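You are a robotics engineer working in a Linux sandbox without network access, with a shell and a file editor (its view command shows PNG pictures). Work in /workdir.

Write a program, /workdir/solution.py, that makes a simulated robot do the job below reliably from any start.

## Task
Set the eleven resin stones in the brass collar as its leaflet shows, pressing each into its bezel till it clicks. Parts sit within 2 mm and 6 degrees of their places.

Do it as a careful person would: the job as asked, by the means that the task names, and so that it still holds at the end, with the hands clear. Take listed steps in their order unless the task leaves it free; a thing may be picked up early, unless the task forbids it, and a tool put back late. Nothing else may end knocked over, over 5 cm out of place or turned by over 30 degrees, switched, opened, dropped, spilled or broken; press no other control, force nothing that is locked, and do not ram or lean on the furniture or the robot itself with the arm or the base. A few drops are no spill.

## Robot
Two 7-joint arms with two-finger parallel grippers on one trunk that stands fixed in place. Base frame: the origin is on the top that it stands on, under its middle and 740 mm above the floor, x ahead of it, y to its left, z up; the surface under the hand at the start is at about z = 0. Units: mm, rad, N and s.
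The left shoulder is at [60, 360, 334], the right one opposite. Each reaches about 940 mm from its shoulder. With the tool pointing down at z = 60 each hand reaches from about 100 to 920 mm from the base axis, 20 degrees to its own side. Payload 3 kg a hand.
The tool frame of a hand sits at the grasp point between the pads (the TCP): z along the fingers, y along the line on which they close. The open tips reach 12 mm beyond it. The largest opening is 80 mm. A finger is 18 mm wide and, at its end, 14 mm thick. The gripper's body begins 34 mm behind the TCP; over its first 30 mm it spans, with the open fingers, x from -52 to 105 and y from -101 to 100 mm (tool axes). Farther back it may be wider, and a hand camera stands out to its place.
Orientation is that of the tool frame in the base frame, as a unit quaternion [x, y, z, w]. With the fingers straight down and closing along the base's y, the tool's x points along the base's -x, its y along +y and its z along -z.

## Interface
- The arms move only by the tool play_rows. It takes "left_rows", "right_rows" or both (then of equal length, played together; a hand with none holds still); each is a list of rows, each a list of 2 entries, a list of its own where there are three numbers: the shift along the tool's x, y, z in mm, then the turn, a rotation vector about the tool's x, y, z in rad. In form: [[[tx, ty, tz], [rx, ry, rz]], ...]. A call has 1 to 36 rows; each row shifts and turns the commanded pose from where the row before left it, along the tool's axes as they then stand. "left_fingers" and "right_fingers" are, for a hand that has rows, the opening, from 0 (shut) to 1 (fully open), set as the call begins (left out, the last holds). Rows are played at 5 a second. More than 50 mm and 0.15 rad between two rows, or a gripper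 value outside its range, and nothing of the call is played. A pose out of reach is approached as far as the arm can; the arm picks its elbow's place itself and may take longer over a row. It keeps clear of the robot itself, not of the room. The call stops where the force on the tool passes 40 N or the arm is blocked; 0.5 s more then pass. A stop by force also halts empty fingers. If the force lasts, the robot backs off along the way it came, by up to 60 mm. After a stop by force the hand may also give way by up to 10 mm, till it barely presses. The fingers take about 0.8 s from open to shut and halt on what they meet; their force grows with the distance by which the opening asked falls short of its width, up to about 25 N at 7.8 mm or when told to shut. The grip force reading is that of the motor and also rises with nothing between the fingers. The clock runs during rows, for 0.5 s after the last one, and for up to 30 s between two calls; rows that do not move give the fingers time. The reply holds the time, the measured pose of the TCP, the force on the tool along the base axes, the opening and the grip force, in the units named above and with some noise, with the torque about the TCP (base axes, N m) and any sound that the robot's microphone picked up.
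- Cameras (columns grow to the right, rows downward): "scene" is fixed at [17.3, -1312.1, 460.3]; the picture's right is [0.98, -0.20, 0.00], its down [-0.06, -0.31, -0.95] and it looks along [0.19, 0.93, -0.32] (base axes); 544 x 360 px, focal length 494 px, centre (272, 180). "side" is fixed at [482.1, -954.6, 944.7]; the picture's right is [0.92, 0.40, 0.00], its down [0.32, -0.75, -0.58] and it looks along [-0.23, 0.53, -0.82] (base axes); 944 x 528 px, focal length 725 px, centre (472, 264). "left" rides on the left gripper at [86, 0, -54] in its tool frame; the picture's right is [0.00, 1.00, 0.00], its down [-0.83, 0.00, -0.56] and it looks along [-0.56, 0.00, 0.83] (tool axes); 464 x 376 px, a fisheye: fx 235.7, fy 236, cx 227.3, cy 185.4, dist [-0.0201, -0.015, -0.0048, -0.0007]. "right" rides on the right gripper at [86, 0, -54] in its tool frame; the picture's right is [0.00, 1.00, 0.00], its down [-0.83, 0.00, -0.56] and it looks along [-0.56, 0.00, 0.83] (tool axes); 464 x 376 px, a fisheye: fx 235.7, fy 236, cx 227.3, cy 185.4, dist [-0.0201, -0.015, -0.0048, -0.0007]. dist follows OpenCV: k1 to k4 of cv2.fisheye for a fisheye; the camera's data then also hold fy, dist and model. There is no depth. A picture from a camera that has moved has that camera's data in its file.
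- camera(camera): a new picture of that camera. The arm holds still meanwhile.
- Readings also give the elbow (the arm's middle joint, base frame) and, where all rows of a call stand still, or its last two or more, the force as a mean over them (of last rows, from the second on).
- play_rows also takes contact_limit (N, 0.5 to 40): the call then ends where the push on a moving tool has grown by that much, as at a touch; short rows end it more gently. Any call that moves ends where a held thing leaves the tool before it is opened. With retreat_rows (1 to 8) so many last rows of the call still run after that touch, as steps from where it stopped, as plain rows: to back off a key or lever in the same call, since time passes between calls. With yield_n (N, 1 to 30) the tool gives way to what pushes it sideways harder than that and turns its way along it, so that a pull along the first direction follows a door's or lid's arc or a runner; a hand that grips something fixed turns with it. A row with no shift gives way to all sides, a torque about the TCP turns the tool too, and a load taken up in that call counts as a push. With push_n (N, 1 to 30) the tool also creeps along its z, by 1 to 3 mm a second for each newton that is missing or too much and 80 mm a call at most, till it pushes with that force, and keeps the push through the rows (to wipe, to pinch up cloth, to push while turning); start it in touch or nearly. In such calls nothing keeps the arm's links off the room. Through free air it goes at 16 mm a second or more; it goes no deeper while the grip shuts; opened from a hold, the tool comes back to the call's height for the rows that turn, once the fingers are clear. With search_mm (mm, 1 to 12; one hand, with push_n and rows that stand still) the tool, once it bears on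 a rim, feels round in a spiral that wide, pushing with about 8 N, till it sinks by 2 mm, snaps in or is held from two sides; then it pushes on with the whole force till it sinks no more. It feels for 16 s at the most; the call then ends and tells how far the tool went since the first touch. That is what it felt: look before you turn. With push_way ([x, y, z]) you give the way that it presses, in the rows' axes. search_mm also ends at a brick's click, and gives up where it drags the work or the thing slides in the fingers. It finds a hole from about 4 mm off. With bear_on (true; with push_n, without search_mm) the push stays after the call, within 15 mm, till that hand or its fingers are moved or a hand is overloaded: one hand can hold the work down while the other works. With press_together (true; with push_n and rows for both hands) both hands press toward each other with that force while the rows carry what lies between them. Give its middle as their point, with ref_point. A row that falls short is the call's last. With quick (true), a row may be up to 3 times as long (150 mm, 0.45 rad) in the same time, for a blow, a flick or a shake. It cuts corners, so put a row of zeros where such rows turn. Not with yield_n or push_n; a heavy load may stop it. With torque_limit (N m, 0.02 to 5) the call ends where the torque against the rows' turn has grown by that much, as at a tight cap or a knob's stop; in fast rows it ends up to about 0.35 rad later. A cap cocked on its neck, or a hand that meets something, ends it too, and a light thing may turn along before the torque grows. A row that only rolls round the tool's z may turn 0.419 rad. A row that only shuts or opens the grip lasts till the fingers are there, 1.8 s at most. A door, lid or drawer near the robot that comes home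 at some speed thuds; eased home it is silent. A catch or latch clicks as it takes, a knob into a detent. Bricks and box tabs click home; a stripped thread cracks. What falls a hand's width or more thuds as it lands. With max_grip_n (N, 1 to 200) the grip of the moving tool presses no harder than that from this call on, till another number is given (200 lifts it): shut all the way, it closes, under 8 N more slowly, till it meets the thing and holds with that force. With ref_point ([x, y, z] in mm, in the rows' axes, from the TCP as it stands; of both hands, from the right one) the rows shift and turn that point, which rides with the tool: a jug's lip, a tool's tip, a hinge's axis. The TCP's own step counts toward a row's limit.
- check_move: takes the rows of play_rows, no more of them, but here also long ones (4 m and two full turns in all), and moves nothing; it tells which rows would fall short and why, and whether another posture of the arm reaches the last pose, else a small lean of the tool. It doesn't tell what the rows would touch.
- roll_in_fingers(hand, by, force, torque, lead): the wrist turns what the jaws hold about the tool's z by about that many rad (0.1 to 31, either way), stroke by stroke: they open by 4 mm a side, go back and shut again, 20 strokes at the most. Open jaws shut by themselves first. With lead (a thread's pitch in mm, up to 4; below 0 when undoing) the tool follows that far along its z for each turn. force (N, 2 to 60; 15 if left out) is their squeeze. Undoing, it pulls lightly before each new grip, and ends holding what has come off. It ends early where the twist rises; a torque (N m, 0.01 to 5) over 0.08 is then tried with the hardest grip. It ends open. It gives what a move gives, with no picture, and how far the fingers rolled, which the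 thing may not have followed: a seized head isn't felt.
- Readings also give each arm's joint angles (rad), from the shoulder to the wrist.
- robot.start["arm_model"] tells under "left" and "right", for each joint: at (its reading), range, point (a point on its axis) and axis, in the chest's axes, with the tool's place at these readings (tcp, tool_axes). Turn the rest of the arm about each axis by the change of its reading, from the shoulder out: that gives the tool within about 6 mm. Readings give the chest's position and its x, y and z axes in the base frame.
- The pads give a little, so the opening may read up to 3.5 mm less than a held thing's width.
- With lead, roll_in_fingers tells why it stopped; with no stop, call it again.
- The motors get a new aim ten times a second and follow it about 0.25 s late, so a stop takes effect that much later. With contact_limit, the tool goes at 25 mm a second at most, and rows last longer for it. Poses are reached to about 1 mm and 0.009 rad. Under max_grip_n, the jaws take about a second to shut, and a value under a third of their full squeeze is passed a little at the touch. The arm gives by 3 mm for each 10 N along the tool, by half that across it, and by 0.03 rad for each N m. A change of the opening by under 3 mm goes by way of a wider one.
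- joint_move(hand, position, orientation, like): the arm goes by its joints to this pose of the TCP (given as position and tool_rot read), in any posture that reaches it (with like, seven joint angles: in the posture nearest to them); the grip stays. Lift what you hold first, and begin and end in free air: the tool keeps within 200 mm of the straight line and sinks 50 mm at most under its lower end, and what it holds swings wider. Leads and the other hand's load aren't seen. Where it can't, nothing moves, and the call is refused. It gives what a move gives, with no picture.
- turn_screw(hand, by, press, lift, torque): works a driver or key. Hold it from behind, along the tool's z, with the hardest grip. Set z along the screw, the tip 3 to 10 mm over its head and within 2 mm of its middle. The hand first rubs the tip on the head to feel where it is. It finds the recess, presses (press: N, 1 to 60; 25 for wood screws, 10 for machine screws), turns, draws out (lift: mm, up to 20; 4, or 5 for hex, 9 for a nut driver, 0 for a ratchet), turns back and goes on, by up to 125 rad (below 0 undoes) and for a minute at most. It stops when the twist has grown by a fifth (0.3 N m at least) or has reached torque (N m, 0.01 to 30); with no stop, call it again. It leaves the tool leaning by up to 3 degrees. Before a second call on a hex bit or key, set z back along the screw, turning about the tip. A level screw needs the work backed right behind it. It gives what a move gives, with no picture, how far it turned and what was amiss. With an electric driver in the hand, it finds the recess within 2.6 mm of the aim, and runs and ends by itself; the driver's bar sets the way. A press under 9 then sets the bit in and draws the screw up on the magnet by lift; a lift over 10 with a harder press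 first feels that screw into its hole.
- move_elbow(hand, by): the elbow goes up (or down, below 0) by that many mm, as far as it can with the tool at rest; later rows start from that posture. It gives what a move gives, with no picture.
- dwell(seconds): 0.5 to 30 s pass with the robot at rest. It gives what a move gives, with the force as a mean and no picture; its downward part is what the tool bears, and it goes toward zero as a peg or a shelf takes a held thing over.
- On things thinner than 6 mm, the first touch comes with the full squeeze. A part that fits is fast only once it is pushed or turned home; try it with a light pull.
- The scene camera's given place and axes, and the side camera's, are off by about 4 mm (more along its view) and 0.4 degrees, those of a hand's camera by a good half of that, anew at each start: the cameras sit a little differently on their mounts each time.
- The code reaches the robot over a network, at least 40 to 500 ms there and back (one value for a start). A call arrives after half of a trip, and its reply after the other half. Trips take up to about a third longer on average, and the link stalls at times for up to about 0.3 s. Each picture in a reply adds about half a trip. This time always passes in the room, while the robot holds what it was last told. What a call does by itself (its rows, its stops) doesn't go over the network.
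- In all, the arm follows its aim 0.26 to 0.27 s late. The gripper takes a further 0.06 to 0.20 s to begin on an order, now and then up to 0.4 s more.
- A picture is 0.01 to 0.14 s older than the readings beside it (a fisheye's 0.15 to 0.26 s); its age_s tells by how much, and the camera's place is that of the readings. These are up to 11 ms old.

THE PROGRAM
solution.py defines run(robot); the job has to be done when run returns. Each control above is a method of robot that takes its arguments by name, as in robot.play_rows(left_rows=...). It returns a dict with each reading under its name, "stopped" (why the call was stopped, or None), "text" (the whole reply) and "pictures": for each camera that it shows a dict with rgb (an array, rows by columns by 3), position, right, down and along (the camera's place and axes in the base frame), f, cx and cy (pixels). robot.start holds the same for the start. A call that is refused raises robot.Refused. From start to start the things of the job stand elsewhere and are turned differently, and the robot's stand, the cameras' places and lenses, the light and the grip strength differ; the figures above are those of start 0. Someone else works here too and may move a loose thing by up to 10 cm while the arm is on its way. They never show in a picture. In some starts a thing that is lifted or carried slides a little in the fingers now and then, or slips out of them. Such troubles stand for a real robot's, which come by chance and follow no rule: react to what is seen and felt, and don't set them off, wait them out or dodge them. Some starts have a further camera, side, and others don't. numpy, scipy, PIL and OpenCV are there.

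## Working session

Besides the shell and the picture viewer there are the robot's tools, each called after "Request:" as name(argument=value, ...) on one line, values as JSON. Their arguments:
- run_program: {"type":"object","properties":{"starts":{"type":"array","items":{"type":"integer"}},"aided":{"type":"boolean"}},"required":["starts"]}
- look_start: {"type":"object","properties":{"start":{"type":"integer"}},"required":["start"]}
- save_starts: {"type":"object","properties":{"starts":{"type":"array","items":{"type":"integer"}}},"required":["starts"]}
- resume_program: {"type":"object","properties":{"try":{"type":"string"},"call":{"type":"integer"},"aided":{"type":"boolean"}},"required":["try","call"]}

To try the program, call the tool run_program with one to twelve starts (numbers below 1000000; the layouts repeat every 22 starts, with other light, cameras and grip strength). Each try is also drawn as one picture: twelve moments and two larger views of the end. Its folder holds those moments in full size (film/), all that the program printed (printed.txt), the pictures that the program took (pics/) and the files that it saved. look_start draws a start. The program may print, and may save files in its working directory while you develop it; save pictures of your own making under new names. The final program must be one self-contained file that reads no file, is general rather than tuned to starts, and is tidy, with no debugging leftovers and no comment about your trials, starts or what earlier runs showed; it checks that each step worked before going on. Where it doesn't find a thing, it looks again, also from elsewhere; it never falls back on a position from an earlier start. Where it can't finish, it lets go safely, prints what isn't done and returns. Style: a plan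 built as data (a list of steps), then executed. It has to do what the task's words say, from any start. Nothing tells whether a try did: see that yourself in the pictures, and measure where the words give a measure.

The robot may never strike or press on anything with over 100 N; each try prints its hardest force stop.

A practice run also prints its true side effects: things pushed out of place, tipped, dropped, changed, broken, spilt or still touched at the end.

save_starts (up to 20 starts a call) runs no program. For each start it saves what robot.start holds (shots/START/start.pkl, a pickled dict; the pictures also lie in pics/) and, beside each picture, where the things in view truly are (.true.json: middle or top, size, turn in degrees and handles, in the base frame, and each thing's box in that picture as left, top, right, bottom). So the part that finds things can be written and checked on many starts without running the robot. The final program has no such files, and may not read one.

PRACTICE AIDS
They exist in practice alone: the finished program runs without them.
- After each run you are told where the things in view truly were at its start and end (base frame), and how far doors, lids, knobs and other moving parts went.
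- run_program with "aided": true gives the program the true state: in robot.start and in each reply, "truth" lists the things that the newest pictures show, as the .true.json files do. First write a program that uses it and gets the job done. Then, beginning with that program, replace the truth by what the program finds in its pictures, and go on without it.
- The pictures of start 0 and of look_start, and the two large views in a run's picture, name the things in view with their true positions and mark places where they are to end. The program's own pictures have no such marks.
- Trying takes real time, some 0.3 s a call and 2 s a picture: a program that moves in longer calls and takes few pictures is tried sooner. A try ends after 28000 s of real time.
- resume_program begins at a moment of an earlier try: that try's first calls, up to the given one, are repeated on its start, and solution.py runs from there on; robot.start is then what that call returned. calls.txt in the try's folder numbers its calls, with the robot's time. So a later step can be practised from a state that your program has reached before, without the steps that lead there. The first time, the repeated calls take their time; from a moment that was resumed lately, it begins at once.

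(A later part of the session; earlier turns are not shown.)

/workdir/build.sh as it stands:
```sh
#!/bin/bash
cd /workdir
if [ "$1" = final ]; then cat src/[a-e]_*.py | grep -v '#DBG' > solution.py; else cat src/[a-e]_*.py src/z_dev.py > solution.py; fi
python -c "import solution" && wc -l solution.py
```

```bash
cd /workdir && cat src/c_plan.py src/d_arm.py
```

```text
# Room for the hand --------------------------------------------------------------------------

SHOULDER = np.array([60.0, -360.0, 334.0])
MOST_TWIST = 108.0
LEAST_SPAN = 215.0                                  # shoulder to wrist with the elbow fully bent
COLUMNS = (((66.0, -354.0), 99.0), ((0.0, 0.0), 80.0))      # keep-outs: arm's foot, camera pole
FINGER_LEEWAY = 8.0                                 # the fingers may come this much closer to them
MARGINS = (4, 2, 1, 0)
CARRY_HEIGHT = 50.0                                 # of the fingertips on their way
TIPPED = 49.0                                       # the pitch to which the hand turns a stone over
OVERHEAD = 160.0                                    # height of the camera for a look from above


def bearing_of(point):
    return np.degrees(np.arctan2(point[..., 1] - SHOULDER[1], point[..., 0] - SHOULDER[0]))


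def twist_of(pose):
    """The tool's yaw against the direction in which the arm points."""
    return wrap(pose[..., 3] - bearing_of(pose))


def line(start, end, step):
    """Poses from start to end, at most step apart, turning the way that the wrist allows."""
    change = end - start
    change[3] = bearing_of(end) + twist_of(end) - bearing_of(start) - twist_of(start)
    count = int(max(length(change[:3]) / step, np.abs(change[3:]).sum() / 8)) + 1
    return start + np.linspace(0, 1, count + 1)[:, None] * change


def chain(poses, step):
    return np.vstack([poses[0]] + [line(a, b, step)[1:] for a, b in zip(poses, poses[1:])])


def carried(points, poses):
    """Points of the tool's frame in the base frame, for each of the poses."""
    return points @ axes_of(poses).transpose(0, 2, 1) + poses[:, None, :3]


def wrist_spans(poses):
    """Distances from the shoulder to the wrist joint, with the elbow up."""
    along = axes_of(poses)[:, :, 2]
    flange = poses[:, :3] - 207 * along - SHOULDER
    wrist = flange - 88 * heading(bearing_of(poses))
    for _ in range(4):
        span, way = length(wrist)[:, None], unit(wrist)
        bend = np.arccos(np.clip((span ** 2 + 393 ** 2 - 327 ** 2) / (2 * 393 * span), -1, 1)) + 0.21
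        forearm = way * np.cos(bend) - unit(UP - way * way[:, 2:]) * np.sin(bend)
        wrist = flange - 88 * unit(forearm - along * (forearm * along).sum(axis=1)[:, None])
    return length(wrist)


def leeway(poses, opening):
    """How far each pose is from the limits of the robot itself."""
    tips = [(x, side * (opening / 2 + FINGER), TIP) for x in (-PAD, PAD) for side in (-1, 1)]
    rooms = [wrist_spans(poses) - LEAST_SPAN, MOST_TWIST - np.abs(twist_of(poses))]
    for own, extra in ((np.array(tips), FINGER_LEEWAY), (BODY_EDGES, 0.0)):
        points = carried(own, poses)[..., :2]
        rooms += [length(points - centre).min(axis=1) - radius + extra for centre, radius in COLUMNS]
    return np.min(rooms, axis=0)


class Terrain:
    """A height map, in the collar's frame, of all that the hand has to keep clear of."""
    CORNER, SIZE = np.array([-330, -520]), (760, 1040)

    def __init__(self, collar, stones):
        self.collar, self.stones = collar, stones
        x, y = np.ogrid[tuple(slice(c, c + n) for c, n in zip(self.CORNER, self.SIZE))]
        heights = np.zeros(self.SIZE)
        heights[(np.abs(x - 133) < 14) & (np.abs(y) < 148)] = 7             # the board's brackets
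        heights[on_board(x, y)] = BOARD_TOP
        heights[in_ellipse(x, y, INNER_EDGE, 9) & ~in_ellipse(x, y, INNER_EDGE)] = PLATE_TOP
        heights[on_plate(x, y)] = RIM_TOP
        for pin_x, pin_y in PINS:
            heights[np.hypot(x - pin_x, np.abs(y) - pin_y) < 2.6] = PIN_TOP
        heights = np.maximum(heights, CLUTTER_TOP * (np.abs(y) > BENCH_HALF_WIDTH))
        heights = np.maximum(heights, np.minimum((x - LEAFLET_FOOT) * LEAFLET_SLOPE, LEAFLET_TOP))
        heights = heights.astype(np.float32)
        for stone in stones:
            corners = collar.to_own(stone.corners())
            cells = np.round(corners[:, 1::-1] - self.CORNER[::-1]).astype(np.int32)
            for level in corners[:, 2].max() - np.array([5.1, 3.4, 1.7]):
                cv2.fillConvexPoly(heights, cv2.convexHull(cells[corners[:, 2] > level]), level + 1.7)
        self.grown = {m: cv2.dilate(heights, cv2.getStructuringElement(cv2.MORPH_ELLIPSE, (2 * m + 1,) * 2))
                      for m in (*MARGINS, 7)}

    def gap(self, points, margin):
        """Least height of the points over the map, with everything on it widened by margin."""
        own = self.collar.to_own(points)
        cells = np.clip(np.round(own[..., :2] - self.CORNER).astype(int), 0, np.subtract(self.SIZE, 1))
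        return (own[..., 2] - self.grown[margin][cells[..., 0], cells[..., 1]]).min(axis=-1)

    def admitted(self, poses, opening, margin, load=None, least_leeway=None):
        """At which of the poses there is room for the hand and its load (in the tool's frame)."""
        good = leeway(poses, opening) > (margin if least_leeway is None else least_leeway)
        parts = [(np.vstack(fingers(opening)), margin, 0.3),
                 (BODY_POINTS, 7 if margin > 2 else 4, 1.5 + margin / 2)]
        for own, widening, least in parts + ([] if load is None else [(load, margin // 2, -0.6)]):
            chosen = np.flatnonzero(good)
            for first in range(0, len(chosen), 500):
                batch = chosen[first:first + 500]
                good[batch] = self.gap(carried(own, poses[batch]), widening) > least
        return good

    def admits(self, poses, *args, **options):
        return self.admitted(np.atleast_2d(poses), *args, **options).all()

    def routes(self, start, end, opening, load):
        """Ways between two poses above the work, the shortest first."""
        def exits(pose):
            steps = ((0, 25), (35, 10), (-50, 20), (60, 0), (80, 30), (-100, 40))
            righted = np.r_[pose[:3] + 25 * UP, pose[3], 25, 0]
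            return [moved(pose, out * heading(bearing_of(pose)) + up * UP) for out, up in steps] + [righted]

        def roomy(a, b, margin, least_leeway):
            return self.admits(line(a, b, 8)[1:], opening, margin, load, least_leeway=least_leeway)

        def gates(pose):
            least = min(leeway(pose[None], opening)[0] - 2, -4)
            return [pose] + [gate for gate in exits(pose) if roomy(pose, gate, 0, least)]

        firsts, lasts = gates(start), gates(end)
        hubs = [[]] + [[np.r_[SHOULDER[:2] + 275 * heading(b)[:2], 95, b, 30, 0]] for b in (-30, 0, 30, 60)]
        ways = [[a, *hub, b] for a in firsts for hub in hubs for b in lasts]
        for way in sorted(ways, key=lambda w: length(np.diff([start, *w, end], axis=0)[:, :3]).sum()):
            if all(roomy(a, b, 4, 4) for a, b in zip(way, way[1:])):
                yield [*way, end]


# Ways to meet a stone -----------------------------------------------------------------------

def slant(pose, lean):
    """The shift that lifts the hand by 1 mm, along its own axis (lean 1) or upright (lean 0)."""
    along = axes_of(pose)[:, 2]
    return UP + lean * along * [1, 1, 0] / along[2]


class Approach:
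    def raised(self, stone, rise):
        pose = self.pose(stone)
        return pose + np.multiply.outer(rise, np.r_[slant(pose, self.lean), 0, 0, 0])

    def descent(self, stone, collar):
        """Poses from the height at which the hand travels down to the stone."""
        top = max(collar.origin[2] + CARRY_HEIGHT - stone.foot[2] - self.height, 20)
        return self.raised(stone, np.array([top] + [r for r in (31, 22, 15, 9, 4, self.lowest) if r < top]))


@dataclass(frozen=True)
class Grip(Approach):
    turn: float             # the tool's yaw against the stone's
    pitch: float
    lean: float = 1.0
    play: float = 4.0       # between each open finger and the stone
    height: float = 3.8     # of the pads' lower corner over the stone's foot
    lowest: float = 0.0     # the hand may stay this far above its pose
    least_margin: int = 2

    def opening(self, stone):
        return stone.cut.width(self.turn) + 2 * self.play

    def pose(self, stone):
        """The pads' lower corners go just behind the stone's middle, or ahead of it to turn it over."""
        yaw, pitch = stone.yaw + self.turn, np.radians(self.pitch)
        edge, lead = (PAD, -5.5) if pitch < 0 else (-PAD, min(PAD, 1.1 / np.tan(pitch + 0.01)))
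        corner = stone.foot + self.height * UP + lead * heading(yaw)
        return placing([edge, 0, TIP], corner, (yaw, self.pitch, 0))

    def work(self, stone):
        return [self.pose(stone)]

    def load(self, stone):
        """The stone's corners in the tool's frame, once it is held."""
        pose = self.pose(stone)
        return (stone.corners() - pose[:3]) @ axes_of(pose)

    def fits(self, stone, terrain, margin):
        """Whether there is room on the whole way down, with open fingers and with the stone."""
        poses, opening = self.descent(stone, terrain.collar), self.opening(stone)
        shut = opening - 2 * self.play
        return (terrain.admits(poses, opening, margin) and terrain.admits(poses[-1], shut, margin)
                and terrain.admits(poses[:-1], shut, margin, self.load(stone)))


@dataclass(frozen=True, eq=False)
class Drag(Approach):
    """The corner of one open finger bears on the stone's top and slides it along."""
    offset: np.ndarray      # the tool's pose, its position taken from the stone's foot
    shift: np.ndarray
    height: float
    lean: float
    lowest = 0.0
    least_margin = 1

    def opening(self, stone):
        return FULL_OPENING

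    def pose(self, stone):
        return moved(self.offset, stone.foot)

    def work(self, stone):
        return [moved(self.pose(stone), shift - 2 * UP) for shift in (0, self.shift)]

    def fits(self, stone, terrain, margin):
        poses = self.descent(stone, terrain.collar)
        poses = np.vstack([line(pose, moved(pose, self.shift), 6) for pose in poses])
        return terrain.admits(poses, FULL_OPENING, margin, least_leeway=-4)


def square_turns(cut):
    """The tool's yaws against a stone at which the pads lie flat on its sides."""
    if cut.period is None:
        return np.arange(-180.0, 180.0, 10.0)
    return wrap(np.arange(0, 360, cut.period) + (90 if cut.sides else 0))


def ranked(grips, stone, terrain, margins):
    """The grips that fit, the handiest and roomiest first."""
    poses = np.array([grip.raised(stone, grip.lowest) for grip in grips])
    hopeful = terrain.admitted(poses, min(grip.opening(stone) for grip in grips), min(margins))
    options = [(abs(grip.pitch - 25) / 5 + (twist / 45) ** 2 + 1 - grip.lean + 10 / (margin + 1), k, margin)
               for k, (grip, twist) in enumerate(zip(grips, twist_of(poses))) if hopeful[k]
               for margin in margins]
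    for _, k, margin in sorted(options):
        if hopeful[k] and grips[k].fits(stone, terrain, margin):
            hopeful[k] = False
            yield grips[k]


def setting_grip(target, terrain, pitch):
    """The best way to bring a stone, held at that pitch, down into its bezel, or None."""
    grips = [Grip(turn, pitch, lean=0.0, play=1.5, lowest=1.5) for turn in square_turns(target.cut)]
    return next(ranked(grips, target, terrain, MARGINS), None)


def direct_grips(stone, target, terrain, margins=(4, 2)):
    """Grips from which the stone can go straight into its bezel."""
    grips = [Grip(turn, pitch, lean) for turn in square_turns(stone.cut)
             for pitch in (25, 30, 35) for lean in (1.0, 0.0)]
    settable = cache(lambda pitch: setting_grip(target, terrain, pitch))
    if stone.cut.lie == UPRIGHT and not on_plate(*terrain.collar.to_own(stone.foot)[:2]):
        yield from (grip for grip in ranked(grips, stone, terrain, margins) if settable(grip.pitch))


def rough_grips(stone, terrain, tight=True):
    """Any grips that get the stone off an awkward place; on the board they may be high ones."""
    either_way = stone.cut.oval or stone.cut.lie == ON_SIDE
    turns = np.arange(-180.0, 180.0, 90.0) if either_way else square_turns(stone.cut)
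    kinds = [(3.0, 3.0, (4, 2) if tight else (4,))]         # play, height, margins
    if tight and on_board(*terrain.collar.to_own(stone.foot)[:2]):
        kinds += [(3.0, 5.5, (4, 2)), (2.0, 6.5, (1,))]
    for play, height, margins in kinds:
        grips = [Grip(turn, pitch, lean, play, height, least_margin=min(2, *margins)) for turn in turns
                 for pitch in (0, 10, 20, 25, 30, 35, 40, 44) for lean in (1.0, 0.0)]
        yield from ranked(grips, stone, terrain, margins)


def tipping_grips(stone, terrain, margins=(4, 2)):
    """Grips that turn a stone from its side onto its foot, or from its top onto its side."""
    if stone.cut.lie == UPRIGHT:
        return ()
    if stone.cut.lie == ON_SIDE:
        return ranked([Grip(90.0, -10, lean=0.0, height=3.0)], stone, terrain, margins)
    turns = (-90, 90) if stone.cut.oval else square_turns(stone.cut)
    grips = ranked([Grip(turn, -32, lean=0.0, height=2.0) for turn in turns], stone, terrain, margins)
    return (grip for grip in grips if abs(twist_of(grip.pose(stone))) > 50)    # else the wrist is at its end


def open_spots(collar):
    """Places on the mat beside the board, where the hand has room to turn any way."""
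    return collar.to_base([(x, side * y, 0) for x in range(-20, 81, 20) for y in range(165, 270, 20)
                           for side in (-1, 1)])


def resting_places(cut, grip, near, terrain):
    """Where near that point, and how turned, a stone held by that grip can be put down."""
    def awkwardness(spot):
        crowding = sum(max(0, 70 - length(spot - other.foot)) for other in terrain.stones)
        return length(spot - near) / 10 + crowding

    for spot in sorted(open_spots(terrain.collar), key=awkwardness):
        for twist in sorted(range(-80, 81, 20), key=abs):
            placed = Stone(cut, spot, bearing_of(spot) + twist - grip.turn)
            if grip.fits(placed, terrain, 4):
                yield placed


def bearing_down(poses, terrain):
    """Those of the poses that leave room for the open hand when it sinks under its own push."""
    return poses[terrain.admitted(moved(poses, -2.5 * UP), FULL_OPENING, 2, least_leeway=-3)]


def fingertip_poses(stone, terrain):
    """Poses that put the corner of one open finger on the stone's top, the best first."""
    outward = heading(bearing_of(stone.foot))
    angles = np.array(list(itertools.product(
        np.arange(-100, 101, 5) + bearing_of(stone.foot), np.arange(10, 58, 2.5), range(-15, 16, 3))))
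    poses, costs = [], []
    for side, (inset, off_top) in itertools.product((-1, 1), ((3, 0), (0, 0), (0, 0.25 * stone.cut.b))):
        top = stone.foot + stone.cut.height * UP + off_top * outward
        corner = [-PAD, side * (FULL_OPENING / 2 + FINGER - inset), TIP]
        trials = bearing_down(placing(corner, top, angles), terrain)
        tilts = np.abs(trials[:, 5]) / 8 + np.abs(trials[:, 4] - 30) / 20
        poses.extend(trials)
        costs.extend(off_top - inset + tilts - np.minimum(leeway(trials, FULL_OPENING), 8))
    return np.array(poses)[np.argsort(costs)][::1 + len(poses) // 250]


def slides(stone, poses, terrain):
    """The shifts that are free for the stone, those of the poses that can follow, and the cost."""
    def snags(shift, margin):
        return (terrain.gap((outline + shift)[:, None], margin) < 0).sum()

    outline = at_height(silhouette(stone.corners()[:, :2], 36)[0] @ stone.corners(), stone.foot[2] + 2)
    hemmed_in = on_board(*terrain.collar.to_own(stone.foot)[:2])
    for way in heading(np.arange(0, 360, 15)):
        able, worst = poses, 0
        for distance in range(4, 161, 4):
            shift = distance * way
            worst = max(worst, snags(shift, 0 if hemmed_in or distance <= 8 else 4))
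            if not len(able) or worst > snags(0, 0) + 4 * hemmed_in:
                break
            if distance % 8 == 0:
                able = moved(bearing_down(moved(able, shift), terrain), -shift)
            if distance % 16 == 0 and len(able):
                yield shift, able, distance + 15 * worst


def drags(stone, terrain):
    """Drags that end where the stone can be gripped, then those that bring it nearer to that."""
    def ways(shift, poses):
        options = (Drag(moved(pose, -stone.foot), shift, stone.cut.height, lean)
                   for pose in poses[:12] for lean in (1.0, 0.0))
        return itertools.islice((drag for drag in options if drag.fits(stone, terrain, 2)), 3)

    def remoteness(slide):
        return length(open_spots(terrain.collar) - stone.foot - slide[0]).min()

    free = sorted(slides(stone, fingertip_poses(stone, terrain), terrain), key=lambda slide: slide[2])
    for shift, poses, _ in free:
        if any(rough_grips(replace(stone, foot=stone.foot + shift), terrain, tight=False)):
            yield from ways(shift, poses)
    for shift, poses, _ in sorted(free, key=remoteness):
        yield from ways(shift, poses)


def viewpoints(point, terrain):
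    """Poses that give a close look at a point."""
    for distance, pitch, twist in itertools.product((55, 85, 120, 170), (25, 35, 45), (0, -30, 30, -70, 70)):
        pose = placing([0, 0, distance], point + 19 * UP, (bearing_of(point) + twist, pitch, 0))
        if terrain.admits(pose, FULL_OPENING, 4, least_leeway=10):
            yield pose


def overhead_views(point, twist, opening, terrain):
    """Poses that put the camera straight above a point, with that twist if there is room."""
    lens = np.r_[point[:2], terrain.collar.origin[2] + OVERHEAD]
    for pitch, turn in itertools.product((25, 35), (twist, 0, -45, 45, -90, 90)):
        pose = placing(LENS, lens, (bearing_of(point) + np.clip(turn, -90, 90), pitch, 0))
        if terrain.admits(pose, opening, 4):
            yield pose


# The arm ------------------------------------------------------------------------------------

REST = [[0.0, 0.0, 0.0], [0.0, 0.0, 0.0]]
MOST_ROWS = 36


def rows_along(poses):
    back = axes_of(poses[:-1]).transpose(0, 2, 1)
    shifts = back @ np.diff(poses[:, :3], axis=0)[..., None]
    turns = Rotation.from_matrix(back @ axes_of(poses[1:])).as_rotvec()
    return np.stack([shifts[..., 0], turns], axis=1).tolist()


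class Arm:
    """The right arm. Every move is reckoned from the pose that was last measured."""

    def __init__(self, robot):
        self.robot, self.reading = robot, dict(robot.start)
        self.mount = np.zeros(6)
        self.sounds = []            # of stones that click in ("snap") or come free ("pop")

    @property
    def pose(self):
        return pose_of(self.reading["right_position"], self.reading["right_tool_rot"])

    @property
    def gap(self):
        return self.reading["right_finger_gap"]

    def note(self, reply):
        """Keep a reply's readings; returns why the call was stopped, if it was."""
        self.reading.update(reply)
        self.sounds += re.findall("snap|pop", str(reply.get("heard")))
        return reply.get("stopped")

    def play(self, rows, opening=None, **options):
        if opening is not None:
            options["right_fingers"] = float(np.clip(opening / FULL_OPENING, 0, 1))
        for first in range(0, len(rows), MOST_ROWS):
            stop = self.note(self.robot.play_rows(right_rows=rows[first:first + MOST_ROWS], **options))
            if stop:
                return stop
        return None

    def reaches(self, *poses):
        rows = rows_along(chain([self.pose, *poses], 45))
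        coarse = rows if len(rows) <= MOST_ROWS else rows_along(np.array([self.pose, *poses]))
        self.note(self.robot.check_move(right_rows=coarse))
        return "fall short" not in self.reading["text"]

    def go(self, *poses, step=35.0, opening=None):
        """Move through free air."""
        stop = self.play(rows_along(chain([self.pose, *poses], step)) + [REST], opening)
        miss = length(self.pose[:3] - poses[-1][:3])
        if stop or miss > 10:
            raise Setback(stop or f"the arm stopped {miss:.0f} mm short")
        if length(self.reading["right_wrist_force"]) > 10:
            raise Setback("the hand has met something")

    def go_by_joints(self, pose, like):
        orientation = Rotation.from_matrix(axes_of(pose)).as_quat().tolist()
        self.note(self.robot.joint_move(hand="right", position=pose[:3].tolist(), orientation=orientation, like=like))

    def raise_elbow(self):
        """Bring the elbow back on top if it has swung out to the side."""
        if abs(self.reading["right_joint angles"][2]) > 0.9:
            self.note(self.robot.move_elbow(hand="right", by=200))

    def settle(self, pose, tolerance=0.8):
        """Work off the small error that friction leaves."""
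        for _ in range(4):
            miss = pose - self.pose
            if np.abs(miss[:3]).max() < tolerance and np.abs(wrap(miss[3:])).max() < 2 * tolerance:
                return
            self.go(pose)

    def feel(self, pose, limit=4.0, step=0.8):
        """Creep towards a pose; True if the hand touched something on the way."""
        return bool(self.play(rows_along(line(self.pose, pose, step)) + [REST], contact_limit=limit))

    def push(self, force, rows=(REST,) * 4, **options):
        """Bear straight down through the rows."""
        way = -UP @ axes_of(self.pose)
        return self.play(list(rows), push_n=force, push_way=way.tolist(), **options)

    def slide(self, shift, force):
        """Move slowly sideways while bearing down, for as long as the hand keeps its height."""
        self.push(force)
        for pose in line(self.pose, moved(self.pose, shift), 11)[1:]:
            rows = rows_along(line(self.pose, np.r_[pose[:2], self.pose[2], pose[3:]], 1.3))
            if self.push(force, rows) or self.pose[2] < pose[2] - 2:
                return

    def weight(self):
        """What the hand bears, in N."""
        self.note(self.robot.dwell(seconds=3))
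        return -self.reading["right_mean force"][2]

    def set_fingers(self, opening):
        self.play([REST] * 4, opening)

    def shot(self):
        self.play([REST])
        self.note(self.robot.camera(camera="right"))
        return Shot(self.reading["pictures"]["right"], self.pose, self.gap, self.mount)

    def park_left(self, *points):
        pose = pose_of(self.reading["left_position"], self.reading["left_tool_rot"])
        for point in points:
            count = int(length(point - pose[:3]) / 40) + 1
            shift = (point - pose[:3]) @ axes_of(pose) / count
            self.note(self.robot.play_rows(left_rows=[[shift.tolist(), REST[1]]] * count))
            pose[:3] = point
```

```bash
cd /workdir && cat src/e_job.py | head -420
```

```text
# The job ------------------------------------------------------------------------------------

HIGH_VIEWS = [np.array([385.0, y, 300.0, 0.0, 25.0, 0.0]) for y in (-300, -450, -130, 20)]
UPRIGHT_ARM = [0.2, -0.3, 0.0, 2.4, 0.0, 1.4, 0.2]     # joint angles with the elbow on top
OBLIQUE_PITCH = 15.0    # below this pitch the camera sees a stone under the fingers too obliquely
ABOVE_BEZEL = 7.0       # of a stone's foot over its seat, for the last look
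IN_BEZEL = 2.9          # a foot nearer to the seat than this has passed the rim
MOST_ASKEW = 4.0        # a stone that is turned by more than this in its bezel is set again


@dataclass(frozen=True)
class Load:
    """A stone in the fingers."""
    cut: Cut
    grip: Grip
    foot: np.ndarray    # in the tool's frame
    turn: float         # the tool's yaw against the stone's

    def at(self, pose):
        return Stone(self.cut, pose[:3] + axes_of(pose) @ self.foot, pose[3] - self.turn)

    def pose_for(self, foot, yaw):
        return placing(self.foot, foot, (yaw + self.turn, self.grip.pitch, 0))

    def tipped(self):
        """The load as it will lie once the hand has turned it over."""
        cut, grip = self.cut.lying(self.cut.lie - 90), Grip(90.0, TIPPED, lean=0.0, height=3.0)
        pose = grip.pose(Stone(cut, np.zeros(3), 0.0))
        return Load(cut, grip, -pose[:3] @ axes_of(pose), grip.turn)


class Job:
    def __init__(self, robot):
        self.arm = Arm(robot)
        self.board = None   # the collar as first measured; it has some play between the pins
        self.collar = None
        self.loose = []     # stones that lie about
        self.done = []      # bezels that hold their stone
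        self.load = None
        self.lean = 0.0     # of the way by which the hand last went down
        self.upset = False  # whether a stone may have fallen or been tipped over

    # Knowing where things are

    def terrain(self, without=None, filled=None):
        stones = [stone for stone in self.loose if stone is not without]
        bezels = self.done if filled is None else filled
        return Terrain(self.board, stones + [self.collar.seated(bezel) for bezel in bezels])

    def observe(self):
        """Take a picture, bring the list of loose stones up to date, and return those seen."""
        shot = self.arm.shot()
        seated = [self.collar.seated(bezel) for bezel in self.done]
        seen = [stone for stone in find_stones(shot, self.board, seated)
                if all(length(stone.foot - other.foot) > 10 for other in seated)]
        if self.upset:
            seen = [way_up(shot, stone) for stone in seen]
        if self.load:
            held = self.load.at(self.arm.pose)
            seen = [s for s in seen if not shot.covers(held, shot.project(s.crown().mean(axis=0)), slack=15)]
        missed = [fit_stone(shot, s, (4, 3, 2)) for s in self.loose if shot.faces(s) and not s.among(seen, 16)]
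        seen += [stone for stone in missed if stone.match > 0.6]
        sure = [stone for stone in seen if shot.faces(stone)]
        kept = [stone for stone in self.loose if not shot.faces(stone) and not stone.among(sure, 16)]
        self.loose = sure + kept + [s for s in seen if not shot.faces(s) and not s.among(kept, 16)]
        dbg("saw", [f"{s.cut.name[:2]}{s.cut.lie or ''}{s.foot[:2]}{s.yaw:.0f}/{s.match:.2f}" for s in sure], "of", len(self.loose))  #DBG
        return seen

    def look_again(self, stone):
        near = [other for other in self.observe() if other.among([stone], 130)]
        if not near:
            raise Setback(f"the {stone.cut.name} stone is not where it was")
        found = min(near, key=lambda other: length(other.foot - stone.foot))
        period = found.cut.period
        found.yaw = stone.yaw + (wrap(found.yaw - stone.yaw, period) if period else 0)
        self.loose = [found] + [other for other in self.loose if not other.among([found], 15)]
        dbg_stone("look", found)  #DBG
        return found

    def look_closely(self, stone):
        if not any(self.travel(pose) for pose in itertools.islice(viewpoints(stone.foot, self.terrain()), 6)):
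            raise Setback(f"there is no close view of the {stone.cut.name} stone")
        return self.look_again(stone)

    def look_down_on(self, stone):
        """A picture from straight above the stone, where its outline tells its turn best."""
        views = overhead_views(stone.foot, twist_of(self.arm.pose), self.arm.gap, self.terrain())
        any(self.travel(pose) for pose in itertools.islice(views, 4))
        return self.arm.shot()

    def follow_collar(self, shot):
        collar, _, agreeing = fit_collar([shot], self.collar, (4, 2, 2))
        dbg("collar", collar.origin, collar.yaw, agreeing)  #DBG
        if agreeing > 40:
            self.collar = collar

    def view(self, x, y, height, yaw=0.0):
        """Bring the camera over a point of the collar's frame."""
        lens = self.board.to_base([x, y, height])
        return self.travel(placing(LENS, lens, (self.board.yaw + yaw, 25, 0)))

    def wanted(self, cut):
        return sum(bezel.cut is cut and bezel not in self.done for bezel in BEZELS)

    def candidates(self, cut):
        """The loose stones of that cut, no more than are wanted, the surest first."""
        stones = sorted((stone for stone in self.loose if stone.cut.name == cut.name), key=lambda stone: -stone.match)
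        return stones[:self.wanted(cut)]

    def nearest(self, cut, point):
        if not self.candidates(cut):
            raise Setback(f"no {cut.name} stone is in sight")
        return min(self.candidates(cut), key=lambda stone: length(stone.foot - point))

    # Getting about

    def travel(self, end, opening=None, then=()):
        """Go to a pose above the work, if there is a way there and on to further poses."""
        self.arm.raise_elbow()
        if opening and opening > self.arm.gap + 15:
            self.arm.set_fingers(opening)       # the check of a move counts the fingers as they stand
        corners = (self.load.at(end).corners() - end[:3]) @ axes_of(end) if self.load else None
        widest = max(self.arm.gap, opening or 0)
        for route in itertools.islice(self.terrain().routes(self.arm.pose, end, widest, corners), 3):
            if self.arm.reaches(*route, *then):
                cramped = leeway(chain([self.arm.pose, *route], 20), widest).min() < 30
                self.arm.go(*route, step=18 if cramped else 35, opening=opening)
                return True
        return False

    def approach(self, stone, options):
        """Hover over a stone by one of the options, till a last picture agrees with the plan.

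        Returns the option, or None if none will do, and the stone as last seen.
        """
        for _ in range(4):
            for way in itertools.islice(options(stone), 15):
                if self.travel(way.descent(stone, self.board)[0], way.opening(stone), way.work(stone)):
                    break
            else:
                return None, stone
            self.lean, planned = way.lean, stone
            if way.pose(stone)[4] > OBLIQUE_PITCH:
                stone = self.look_again(stone)
            unchanged = stone.cut == planned.cut and length(stone.foot - planned.foot) < 4
            if unchanged and way.fits(stone, self.terrain(stone), way.least_margin):
                dbg("WAY", way)  #DBG
                return way, stone
        raise Setback(f"no two pictures of the {stone.cut.name} stone agree")

    def rise(self):
        """Lift the fingertips to the height at which the hand travels."""
        pose = self.arm.pose
        lowest = carried(np.vstack(fingers(self.arm.gap)), pose[None])[..., 2].min()
        height = self.board.origin[2] + CARRY_HEIGHT - lowest
        if height > 3:
            self.arm.go(moved(pose, height * slant(pose, self.lean)), step=12)

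    # Handling a stone

    def hover(self, stone, grip):
        if not self.travel(grip.descent(stone, self.board)[0], None if self.load else grip.opening(stone)):
            raise Setback(f"there is no way to the place of the {stone.cut.name} stone")
        self.lean = grip.lean

    def grasp(self, stone, grip):
        arm, pose = self.arm, grip.pose(stone)
        arm.go(grip.raised(stone, 14))
        arm.settle(grip.raised(stone, 14), 1.0)
        if arm.feel(moved(pose, 0.5 * UP), limit=5, step=2.0) and arm.pose[2] > pose[2] + 2:
            raise Setback(f"the fingers met something beside the {stone.cut.name} stone")
        arm.settle(pose, 1.0)
        arm.set_fingers(0)
        if not -5 < arm.gap - stone.cut.width(grip.turn) < 2.5:
            raise Setback(f"the fingers shut to {arm.gap:.0f} mm on the {stone.cut.name} stone")
        foot = (stone.foot - arm.pose[:3]) @ axes_of(arm.pose) * [1, 0, 1]
        turn = grip.turn + (0 if stone.cut.sides else wrap(arm.pose[3] - pose[3]))
        self.load = Load(stone.cut, grip, foot, turn)

    def comes_free(self):
        """Lift the gripped stone a little; if the collar comes with it, put it back and let go."""
        low = self.arm.pose
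        self.arm.go(moved(low, 5 * UP), step=2)
        if self.arm.weight() < 0.5:
            return True
        self.arm.feel(low)
        self.let_go(1.5)
        return False

    def pick(self, stone, grip):
        self.grasp(stone, grip)
        self.loose.remove(stone)
        if on_plate(*self.board.to_own(stone.foot)[:2]) and not self.comes_free():
            raise Setback(f"the {stone.cut.name} stone is fast in the collar")
        self.rise()
        self.check_load()

    def check_load(self):
        if self.arm.gap < 8:
            raise Setback(f"the {self.load.cut.name} stone slipped out of the fingers")

    def let_go(self, play):
        self.arm.set_fingers(max(self.arm.gap, self.load.cut.width(self.load.turn)) + 2 * play)
        self.load = None
        self.rise()

    def put_down(self, near, suits=lambda place: True):
        """Lay the stone in the fingers on a free place of the mat, and return that place."""
        arm, load = self.arm, self.load
        places = resting_places(load.cut, load.grip, near, self.terrain())
        for place in itertools.islice(filter(suits, places), 12):
            if self.travel(load.grip.descent(place, self.board)[0], then=load.grip.work(place)):
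                self.observe()
                if load.grip.fits(place, self.terrain(), 2):
                    break
        else:
            raise Setback(f"there is no place for the {load.cut.name} stone")
        self.check_load()
        self.lean = load.grip.lean
        arm.go(load.grip.raised(place, 10), step=15)
        arm.feel(load.pose_for(place.foot - 1.5 * UP, place.yaw), limit=3, step=1.0)
        self.let_go(load.grip.play)
        return place

    def drag(self, stone, drag):
        """Slide a stone under a fingertip, and return the place where it should end."""
        arm, pose = self.arm, drag.pose(stone)
        arm.go(drag.raised(stone, 12), step=12)
        if not arm.feel(moved(pose, 3.5 * UP), limit=3, step=1.2):
            arm.settle(moved(pose, 3.5 * UP))
            if not any(arm.feel(moved(pose, -depth * UP), limit=2, step=0.5) for depth in (6, 10)):
                raise Setback(f"the fingertip missed the {stone.cut.name} stone")
        arm.slide(drag.shift, force=6.0)
        self.rise()
        return replace(stone, foot=stone.foot + drag.shift)

    def grips_for(self, stone, bezel, margins=(4, 2)):
        """The grips that lead into that bezel, once the earlier ones are filled."""
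        terrain = self.terrain(stone, filled=BEZELS[:BEZELS.index(bezel)])
        return direct_grips(stone, self.collar.seated(bezel), terrain, margins)

    def improve(self, stone, bezel):
        """Turn a stone over if it is not upright; else carry it to a better place or, at worst, drag it."""
        def suits(place):
            if place.cut.lie != UPRIGHT:
                return any(tipping_grips(place, self.terrain(), (4,)))
            return any(self.grips_for(place, bezel, (4,)))

        self.upset |= stone.cut.lie != UPRIGHT
        for options in (tipping_grips, rough_grips, drags):
            way, stone = self.approach(stone, lambda stone: options(stone, self.terrain(stone)))
            if way and options is drags:
                return self.look_closely(self.drag(stone, way))
            if way:
                self.pick(stone, way)
                self.load = self.load.tipped() if options is tipping_grips else self.load
                near = stone.foot if self.done else self.collar.seated(bezel).foot
                return self.look_closely(self.put_down(near, suits))
        raise Setback(f"the {stone.cut.name} stone lies out of the hand's reach")

    def make_handy(self, stone, bezel):
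        if not any(self.grips_for(stone, bezel, (4,))):
            stone = self.look_closely(stone)
        for _ in range(6):
            if any(self.grips_for(stone, bezel)):
                return stone
            stone = self.improve(stone, bezel)
        raise Setback(f"the {stone.cut.name} stone does not come within reach")

    def take(self, bezel):
        """Pick up a stone for that bezel."""
        stone = self.nearest(bezel.cut, self.collar.seated(bezel).foot)
        for _ in range(3):
            grip, stone = self.approach(self.make_handy(stone, bezel), lambda stone: self.grips_for(stone, bezel))
            if grip:
                break
            stone = self.improve(stone, bezel)
        else:
            raise Setback(f"there is no grip on the {bezel} stone")
        if stone.cut.oval:
            stone.yaw = fit_stone(self.look_down_on(stone), stone, (4, 3, 2, 2)).yaw
            dbg_stone("above", stone)  #DBG
            self.hover(stone, grip)
        self.pick(stone, grip)

    def bring(self, bezel):
        """Carry the stone over its bezel."""
        target, load = self.collar.seated(bezel), self.load
        setting = setting_grip(target, self.terrain(), load.grip.pitch)
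        if not setting:
            raise Setback(f"there is no room at the {bezel} bezel")
        turn = load.turn - load.grip.turn + setting.turn
        self.load = replace(load, grip=replace(load.grip, turn=setting.turn), turn=turn)
        self.hover(target, setting)

    def over(self, bezel, height, turn=0.0):
        """The pose that holds the stone that far above its seat."""
        target = self.collar.seated(bezel)
        return self.load.pose_for(target.foot + height * UP, target.yaw + turn)

    def line_up(self, bezel):
        """Hold the stone just over its bezel, and measure both in the same picture."""
        arm, load = self.arm, self.load
        arm.go(self.over(bezel, ABOVE_BEZEL + 1), step=10)
        self.check_load()
        shot = arm.shot()
        self.follow_collar(shot)
        expected = load.at(arm.pose)
        seen = fit_stone(shot, expected, (6, 4, 2, 2), slide=heading(arm.pose[3]))
        dbg("held", (seen.foot - expected.foot) @ spin(arm.pose[3]), seen.match)  #DBG
        dbg_stone("expected", expected); dbg_stone("seen", seen)  #DBG
        if seen.match > 0.25:
            slid = seen.foot - expected.foot
            trust = 1.0 if length(slid) > 3 else 0.5
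            self.load = replace(load, foot=load.foot + trust * slid @ axes_of(arm.pose))

    def insert(self, bezel):
        """Lower the stone into its bezel and push it home."""
        arm = self.arm
        arm.sounds.clear()
        arm.settle(self.over(bezel, 5), 0.55)
        arm.feel(self.over(bezel, -3), limit=4, step=0.6)
        dbg("touch", (arm.pose - self.over(bezel, 0))[:3], arm.sounds)  #DBG
        for radius in (2.5, 4):
            if "snap" not in arm.sounds:
                arm.push(14, search_mm=radius)
                dbg("searched", (arm.pose - self.over(bezel, 0))[:3], arm.sounds)  #DBG
        self.check_load()
        if arm.pose[2] > self.over(bezel, IN_BEZEL + 2 * ("snap" in arm.sounds))[2]:
            raise Setback(f"the {bezel} stone does not go into its bezel")
        arm.push(6)
        self.done.append(bezel)

    def clicked_in_by_itself(self, bezel):
        """Count a stone as set if it left the fingers with a click and now shows in its bezel."""
        for stone in self.loose:
            if "snap" in self.arm.sounds and stone.among([self.collar.seated(bezel)], 5):
                self.loose.remove(stone)
                self.done.append(bezel)
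                return True
        return False

    def sits_true(self, bezel):
        """Whether the stone in that bezel, seen from above, is in its place and not askew."""
        shot = self.look_down_on(self.collar.seated(bezel))
        self.follow_collar(shot)
        target = self.collar.seated(bezel)
        seen = fit_stone(shot, target, (4, 3, 2, 2))
        dbg_stone("seated", seen); dbg("off", seen.foot - target.foot, seen.yaw - target.yaw)  #DBG
        if "snap" not in self.arm.sounds and (seen.match < 0.5 or length(seen.foot - target.foot) > 2.5):
            self.done.remove(bezel)
            raise Setback(f"the {bezel} stone does not lie in its bezel")
        return not bezel.cut.period or seen.match < 0.7 or abs(seen.yaw - target.yaw) < MOST_ASKEW

    def take_out(self, bezel):
        """Lift the stone out of that bezel; False, with empty fingers, if it stays fast."""
        target = self.collar.seated(bezel)
        grip = setting_grip(target, self.terrain(filled=self.done[:-1]), 25)
        if not grip:
            return False
        grip = replace(grip, height=grip.height + 1)
        self.hover(target, grip)
        self.grasp(target, grip)
        if not self.comes_free():
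            return False
        self.done.remove(bezel)
        return True

    def tap(self, spot, force):
        """Come down on a spot with the shut fingertips; returns the height at which they stopped."""
        arm = self.arm
        hover, above, below = (placing([-PAD, 0, TIP], np.r_[spot[:2], z], (self.board.yaw, 25, 0))
                               for z in (self.board.origin[2] + CARRY_HEIGHT, spot[2] + 6, spot[2] - 7))
        if not self.travel(hover, opening=0):
            raise Setback("the collar is out of reach")
        self.lean = 0.0
        arm.go(above, step=10)
        arm.settle(above)
        arm.feel(below, limit=force, step=0.6)
        height = arm.pose[2] - above[2] + 6
        self.rise()
        return height

    # The steps of the plan

    def make_room(self):
        x, y, _ = self.arm.reading["left_position"]
        self.arm.park_left(np.array([x, y + 30, 400.0]), np.array([570.0, 260.0, 420.0]))
        self.arm.go_by_joints(HIGH_VIEWS[0], UPRIGHT_ARM)

    def find_collar(self):
        for pose in HIGH_VIEWS:
            self.arm.go(pose, opening=FULL_OPENING)
            shot = self.arm.shot()
            rough = spot_collar(shot)
            if rough:
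                collar, _, agreeing = fit_collar([shot], rough, (4, 3, 2))
                if agreeing > 40:
                    self.board = self.collar = collar
                    return
        raise Setback("the collar is not in sight")

    def feel_board(self):
        """Touch the board inside the collar to learn its height."""
        offset = self.tap(self.board.to_base(NECK), force=2.5)
        dbg("board", offset)  #DBG
        if abs(offset) > 4.5:
            raise Setback("the board is not at the height expected")
        self.board = self.collar = replace(self.board, origin=self.board.origin + offset * UP)

    def calibrate(self):
        """Measure the collar and the camera's mount together, from several sides."""
        self.arm.set_fingers(FULL_OPENING)
        views = ((9, -45, 175, 60), (-11, 0, 175, 0), (9, 45, 175, -60), (10, 170, 290, 0), (10, -170, 290, 0))
        shots = [self.arm.shot() for view in views if self.view(*view)]
        if len(shots) < 3:
            raise Setback("there are too few views of the collar")
        collar, mount, agreeing = fit_collar(shots, self.collar, (7, 5, 3, 2), self.arm.mount)
```

```bash
cd /workdir && cat src/e_job.py | tail -n +421; cat src/z_dev.py
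```

```text
        dbg("calibrated", collar.origin, collar.yaw, agreeing); dbg("mount", *mount)  #DBG
        if agreeing < 60:
            raise Setback("the pictures of the collar do not agree")
        self.board, self.collar, self.arm.mount = collar, collar, mount

    def survey(self):
        """Look over the bench until all the stones that are still to be set are known."""
        def missing():
            return [cut.name for cut in CUTS if len(self.candidates(cut)) < self.wanted(cut)]

        views = [(10, -170, 290), (0, 0, 290), (10, 170, 290)]
        further = [(x, y, 230) for x in (70, -50) for y in (260, 130, 0, -130, -260)]
        for view in views + further:
            if (view in views or missing()) and self.view(*view):
                self.observe()
        if missing():
            raise Setback("stones not in sight: " + ", ".join(missing()))

    def lay_out(self, cut):
        """Make the stones of that cut handy, each on its own side, so that none crosses set ones."""
        def side(stone):
            return self.board.to_own(stone.foot)[1]

        bezels = [bezel for bezel in BEZELS if bezel.cut is cut]
        for bezel, known in zip(bezels, sorted(self.candidates(cut), key=side, reverse=True)):
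            stone = self.make_handy(self.nearest(cut, known.foot), bezel)
            if side(stone) * np.sign(bezel.y) < -BOARD[2] / 2:
                self.improve(stone, bezel)

    def set_stone(self, bezel):
        if bezel not in self.done and not self.clicked_in_by_itself(bezel):
            self.arm.sounds.clear()
            self.take(bezel)
            self.bring(bezel)
            self.line_up(bezel)
            self.insert(bezel)
            self.let_go(1.5)
        true = self.sits_true(bezel)
        if true and self.arm.sounds[-1:] != ["snap"]:
            self.press(bezel)
        if not (true and "snap" in self.arm.sounds) and any(self.take_out(bezel) for _ in range(3)):
            raise Setback(f"the {bezel} stone " + ("did not click" if true else "went in askew"))
        dbg("SET", bezel)  #DBG

    def press(self, bezel):
        height = self.tap(self.collar.seated(bezel).foot + bezel.cut.thickness * UP, force=15)
        dbg("pressed", bezel, height, self.arm.sounds)  #DBG
        if abs(height) > 4:
            raise Setback(f"the {bezel} stone is not at the height of its seat")

    def inspect(self):
        """Check in a picture that every bezel holds its stone."""
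        if not self.view(10, 0, 190):
            raise Setback("there is no view of the collar")
        shot = self.arm.shot()
        self.follow_collar(shot)
        for bezel in BEZELS:
            target = self.collar.seated(bezel)
            seen = fit_stone(shot, target)
            dbg("inspect", bezel, seen.foot - target.foot, seen.yaw - target.yaw, seen.match)  #DBG
            if seen.match < 0.3 or length(seen.foot - target.foot) > 3:
                raise Setback(f"the {bezel} stone does not show in its bezel")

    def withdraw(self):
        if self.board and not self.travel(HIGH_VIEWS[0]):
            self.arm.go(moved(self.arm.pose, 60 * UP))

    # After a setback

    def empty_hand(self):
        if self.load and self.arm.gap < 8:
            self.load = None
        if not self.load:
            self.arm.set_fingers(self.arm.gap + 4)
        self.rise()
        if self.load:
            self.put_down(self.arm.pose[:3])

    def lay_down(self):
        """Lower the stone in the fingers onto whatever is below, and let go."""
        if self.load:
            self.arm.feel(moved(self.arm.pose, -self.arm.pose[2] * UP), limit=3, step=2.0)
            self.lean = 0.0
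            self.let_go(2.0)


@dataclass(frozen=True)
class Step:
    name: str
    action: object
    arguments: tuple = ()
    attempts: int = 4
    needed: bool = True


PLAN = [
    Step("make room for the right arm", Job.make_room),
    Step("find the collar", Job.find_collar),
    Step("feel the board", Job.feel_board, needed=False),
    Step("measure the collar", Job.calibrate),
    Step("find the stones", Job.survey, attempts=2, needed=False),
    *[Step(f"lay out the {cut.name} stones", Job.lay_out, (cut,), needed=False) for cut in CUTS],
    *[Step(f"set the {bezel} stone", Job.set_stone, (bezel,), attempts=7) for bezel in BEZELS],
    *[Step(f"make sure of the {bezel} stone", Job.press, (bezel,), attempts=2, needed=False) for bezel in BEZELS],
    Step("check the collar", Job.inspect, attempts=2),
]


def succeeds(job, name, action, *arguments):
    try:
        action(job, *arguments)
    except (Setback, job.arm.robot.Refused) as setback:
        print(f"{name}: {setback}")
        dbg("SETBACK", setback)  #DBG
        return False
    return True


def recover(job):
    """Get the fingers empty and the hand clear, and see where the stones are now."""
    job.upset = True
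    if not any(succeeds(job, "empty the hand", Job.empty_hand) for _ in range(3)):
        succeeds(job, "lay the stone down", Job.lay_down)
    succeeds(job, "look round", Job.survey)


def carry_out(job, step):
    """Try a step till it works, and put things in order after each failure."""
    for _ in range(step.attempts):
        dbg("=====", step.name, _)  #DBG
        if succeeds(job, step.name, step.action, *step.arguments):
            return True
        if job.board:
            recover(job)
    return False


def run(robot):
    job, remaining = Job(robot), list(PLAN)
    while remaining and (carry_out(job, remaining[0]) or not remaining[0].needed):
        remaining.pop(0)
    succeeds(job, "withdraw", Job.withdraw)
    if remaining:
        print("Not done: " + "; ".join(step.name for step in remaining if step.needed))
    else:
        print("All eleven stones are set.")


# ---- development harness
import pickle as _pickle, re as _re, time as _time, traceback as _tb
_LOG = []; _PICS = []; _TRUTH = {}
np.set_printoptions(suppress=True, linewidth=200, precision=1)
def dbg(*a):
    _LOG.append(" ".join(f"{x:.2f}" if isinstance(x, float) else str(x) for x in a))
def dbg_stone(tag, s):
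    T = [t for t in _TRUTH.get("now") or [] if t["name"].endswith("stone") and s.cut.name in t["name"]]
    if T:
        t = min(T, key=lambda t: length(np.array(t["centre"]) - s.foot))
        dy = wrap(s.yaw - t["yaw"] - (90 if s.cut.name in ("teal", "purple", "green") else 0), s.cut.period) if s.cut.period else 0.0
        dbg(tag, s.cut.name, s.foot, "minus truth", s.foot - t["centre"] + [0, 0, 6], float(dy), s.match, *(["lie", s.cut.lie, "tilt", t["tilt"]] if s.cut.lie or t["tilt"] > 4 else []))
    else: dbg(tag, s.cut.name, s.foot, float(s.yaw), s.match)
class _Proxy:
    def __init__(s, robot):
        s.r = robot; s.start = robot.start; s.Refused = robot.Refused; s.n = 0; s.last = dict(robot.start)
    def __getattr__(s, name):
        def call(**kw):
            s.n += 1
            try: r = getattr(s.r, name)(**kw)
            except s.r.Refused as e:
                _LOG.append(f"  #{s.n} {name} REFUSED {e}"); raise
            k = {a.replace("right_", ""): (len(v) if a.endswith("rows") else round(v, 2) if isinstance(v, float) else v) for a, v in kw.items() if a not in ("push_way", "position", "orientation", "like", "hand")}
            t = " ".join(f"{a}={v}" for a, v in k.items())
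            if name == "camera":
                p = dict(r["pictures"][kw["camera"]]); p.update(tcp=s.last["right_position"], quat=s.last["right_tool_rot"], gap=s.last["right_finger_gap"], truth=r.get("truth"), call=s.n)
                _PICS.append(p); _LOG.append(f"  #{s.n} picture {len(_PICS) - 1}"); _TRUTH["now"] = r.get("truth")
            elif name == "check_move":
                if "fall short" in r["text"]: _LOG.append(f"  #{s.n} check {r['text'][:200]}")
            else:
                s.last.update(r)
                extra = [l[:130] for l in r["text"].split("\n") if not _re.match(r"(left_|right_|chest|clock|right joints|left joints|stops so far|hardest press)", l)]
                _LOG.append(f"  #{s.n} {t} t{r['clock']:.0f} {pose_of(r['right_position'], r['right_tool_rot'])} F{np.array(r.get('right_mean force', r['right_wrist_force']))} g{r['right_finger_gap']} q3 {r['right_joint angles'][2]:.1f} {' | '.join(extra)}")
            return r
        return call
_run = run
def run(robot):
    t0 = _time.time()
    try: _run(_Proxy(robot))
    except Exception:
        _LOG.append(_tb.format_exc()); print(_tb.format_exc()[-600:])
    finally:
        _LOG.append(f"real time {_time.time() - t0:.0f}")
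        open("log.txt", "w").write("\n".join(_LOG) + "\n"); _pickle.dump(_PICS, open("pics.pkl", "wb"))
```

```bash
cd /workdir && ./build.sh final; awk 'length>110{print FNR": "$0}' solution.py; grep -n -i "dbg\|truth\|open(" solution.py; python - <<'E'
import ast,re,collections
src=open('solution.py').read()
t=ast.parse(src)
names=collections.Counter(re.findall(r'[A-Za-z_][A-Za-z_0-9]*',src))
for n in ast.walk(t):
    if isinstance(n,(ast.FunctionDef,ast.ClassDef)) and names[n.name]<2: print('unused',n.name)
    if isinstance(n,ast.Name) and isinstance(n.ctx,ast.Store) and names[n.id]<2: print('unused var',n.id)
    if isinstance(n,(ast.Import,ast.ImportFrom)):
        for a in n.names:
            if names[a.asname or a.name]<2: print('unused import',a.name)
E
cat ed.py; cat sm.py; ls; ls runs 2>/dev/null | tail -5
```

```text
1620 solution.py
567:     if close and stone.cut.lie == UPRIGHT and stone.match > 0.7 and relief(shot, stone) < stone.cut.least_relief:
1020:         self.note(self.robot.joint_move(hand="right", position=pose[:3].tolist(), orientation=orientation, like=like))
1134:         missed = [fit_stone(shot, s, (4, 3, 2)) for s in self.loose if shot.faces(s) and not s.among(seen, 16)]
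1177:         stones = sorted((stone for stone in self.loose if stone.cut.name == cut.name), key=lambda stone: -stone.match)
1343:             grip, stone = self.approach(self.make_handy(stone, bezel), lambda stone: self.grips_for(stone, bezel))
1476:         views = ((9, -45, 175, 60), (-11, 0, 175, 0), (9, 45, 175, -60), (10, 170, 290, 0), (10, -170, 290, 0))
1580:     *[Step(f"make sure of the {bezel} stone", Job.press, (bezel,), attempts=2, needed=False) for bezel in BEZELS],
unused run
unused __str__
def sub(f,a,b):
    f='/workdir/src/'+f; s=open(f).read(); assert s.count(a)==1,(f,s.count(a),a); open(f,'w').write(s.replace(a,b))
def between(f,a,b,new):
    f='/workdir/src/'+f; s=open(f).read(); i=s.index(a); j=s.index(b,i) if b else len(s); open(f,'w').write(s[:i]+new+s[j:])
import sys,glob,re
for d in sorted(sum((glob.glob('runs/'+a+'_*') for a in sys.argv[1:]),[])):
    try: L=open(d+'/log.txt').read().split('\n')
    except OSError: print(d,'no log'); continue
    c=lambda p:sum(l.startswith(p) for l in L)
    print(d[5:],'set',c('SET '),'search',c('searched'),'twist',c('twisted'),'press',c('pressed'),'drag',c('WAY Drag'),'grips',c('WAY Grip'),'refused',sum(' check ' in l for l in L),'maxq3',max(abs(float(x)) for x in re.findall(r'q3 (\S+)','\n'.join(L))),L[-2])
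    step=''
    for i,l in enumerate(L):
        if l.startswith('====='): step=l[6:]
        if l.startswith('SETBACK') or l.startswith('Traceback'): print('    line',i+1,step,'::',l[8:200])
ba.py
ba2.py
ba3.pkl
ba3.py
bench.py
build.sh
col.py
crops.py
dv.py
ed.py
exp.py
exp2.py
exp3.py
geo.py
hb.py
he.py
hl.py
lib0.py
mkexp.sh
montage.py
ov.py
ov2.py
pb.py
pics
rake.py
rake2.py
rake3.py
rm.py
rm2.py
rm3.py
runs
shots
sm.py
solution.py
src
st.py
st2.py
start0
tp.py
tp2.py
tp3.py
tp4.py
tv.py
ud.py
ud2.py
ud3.py
ud4.py
v
vw.py
xcore.py
036_start135
036_start157
036_start179
036_start63
036_start91
```

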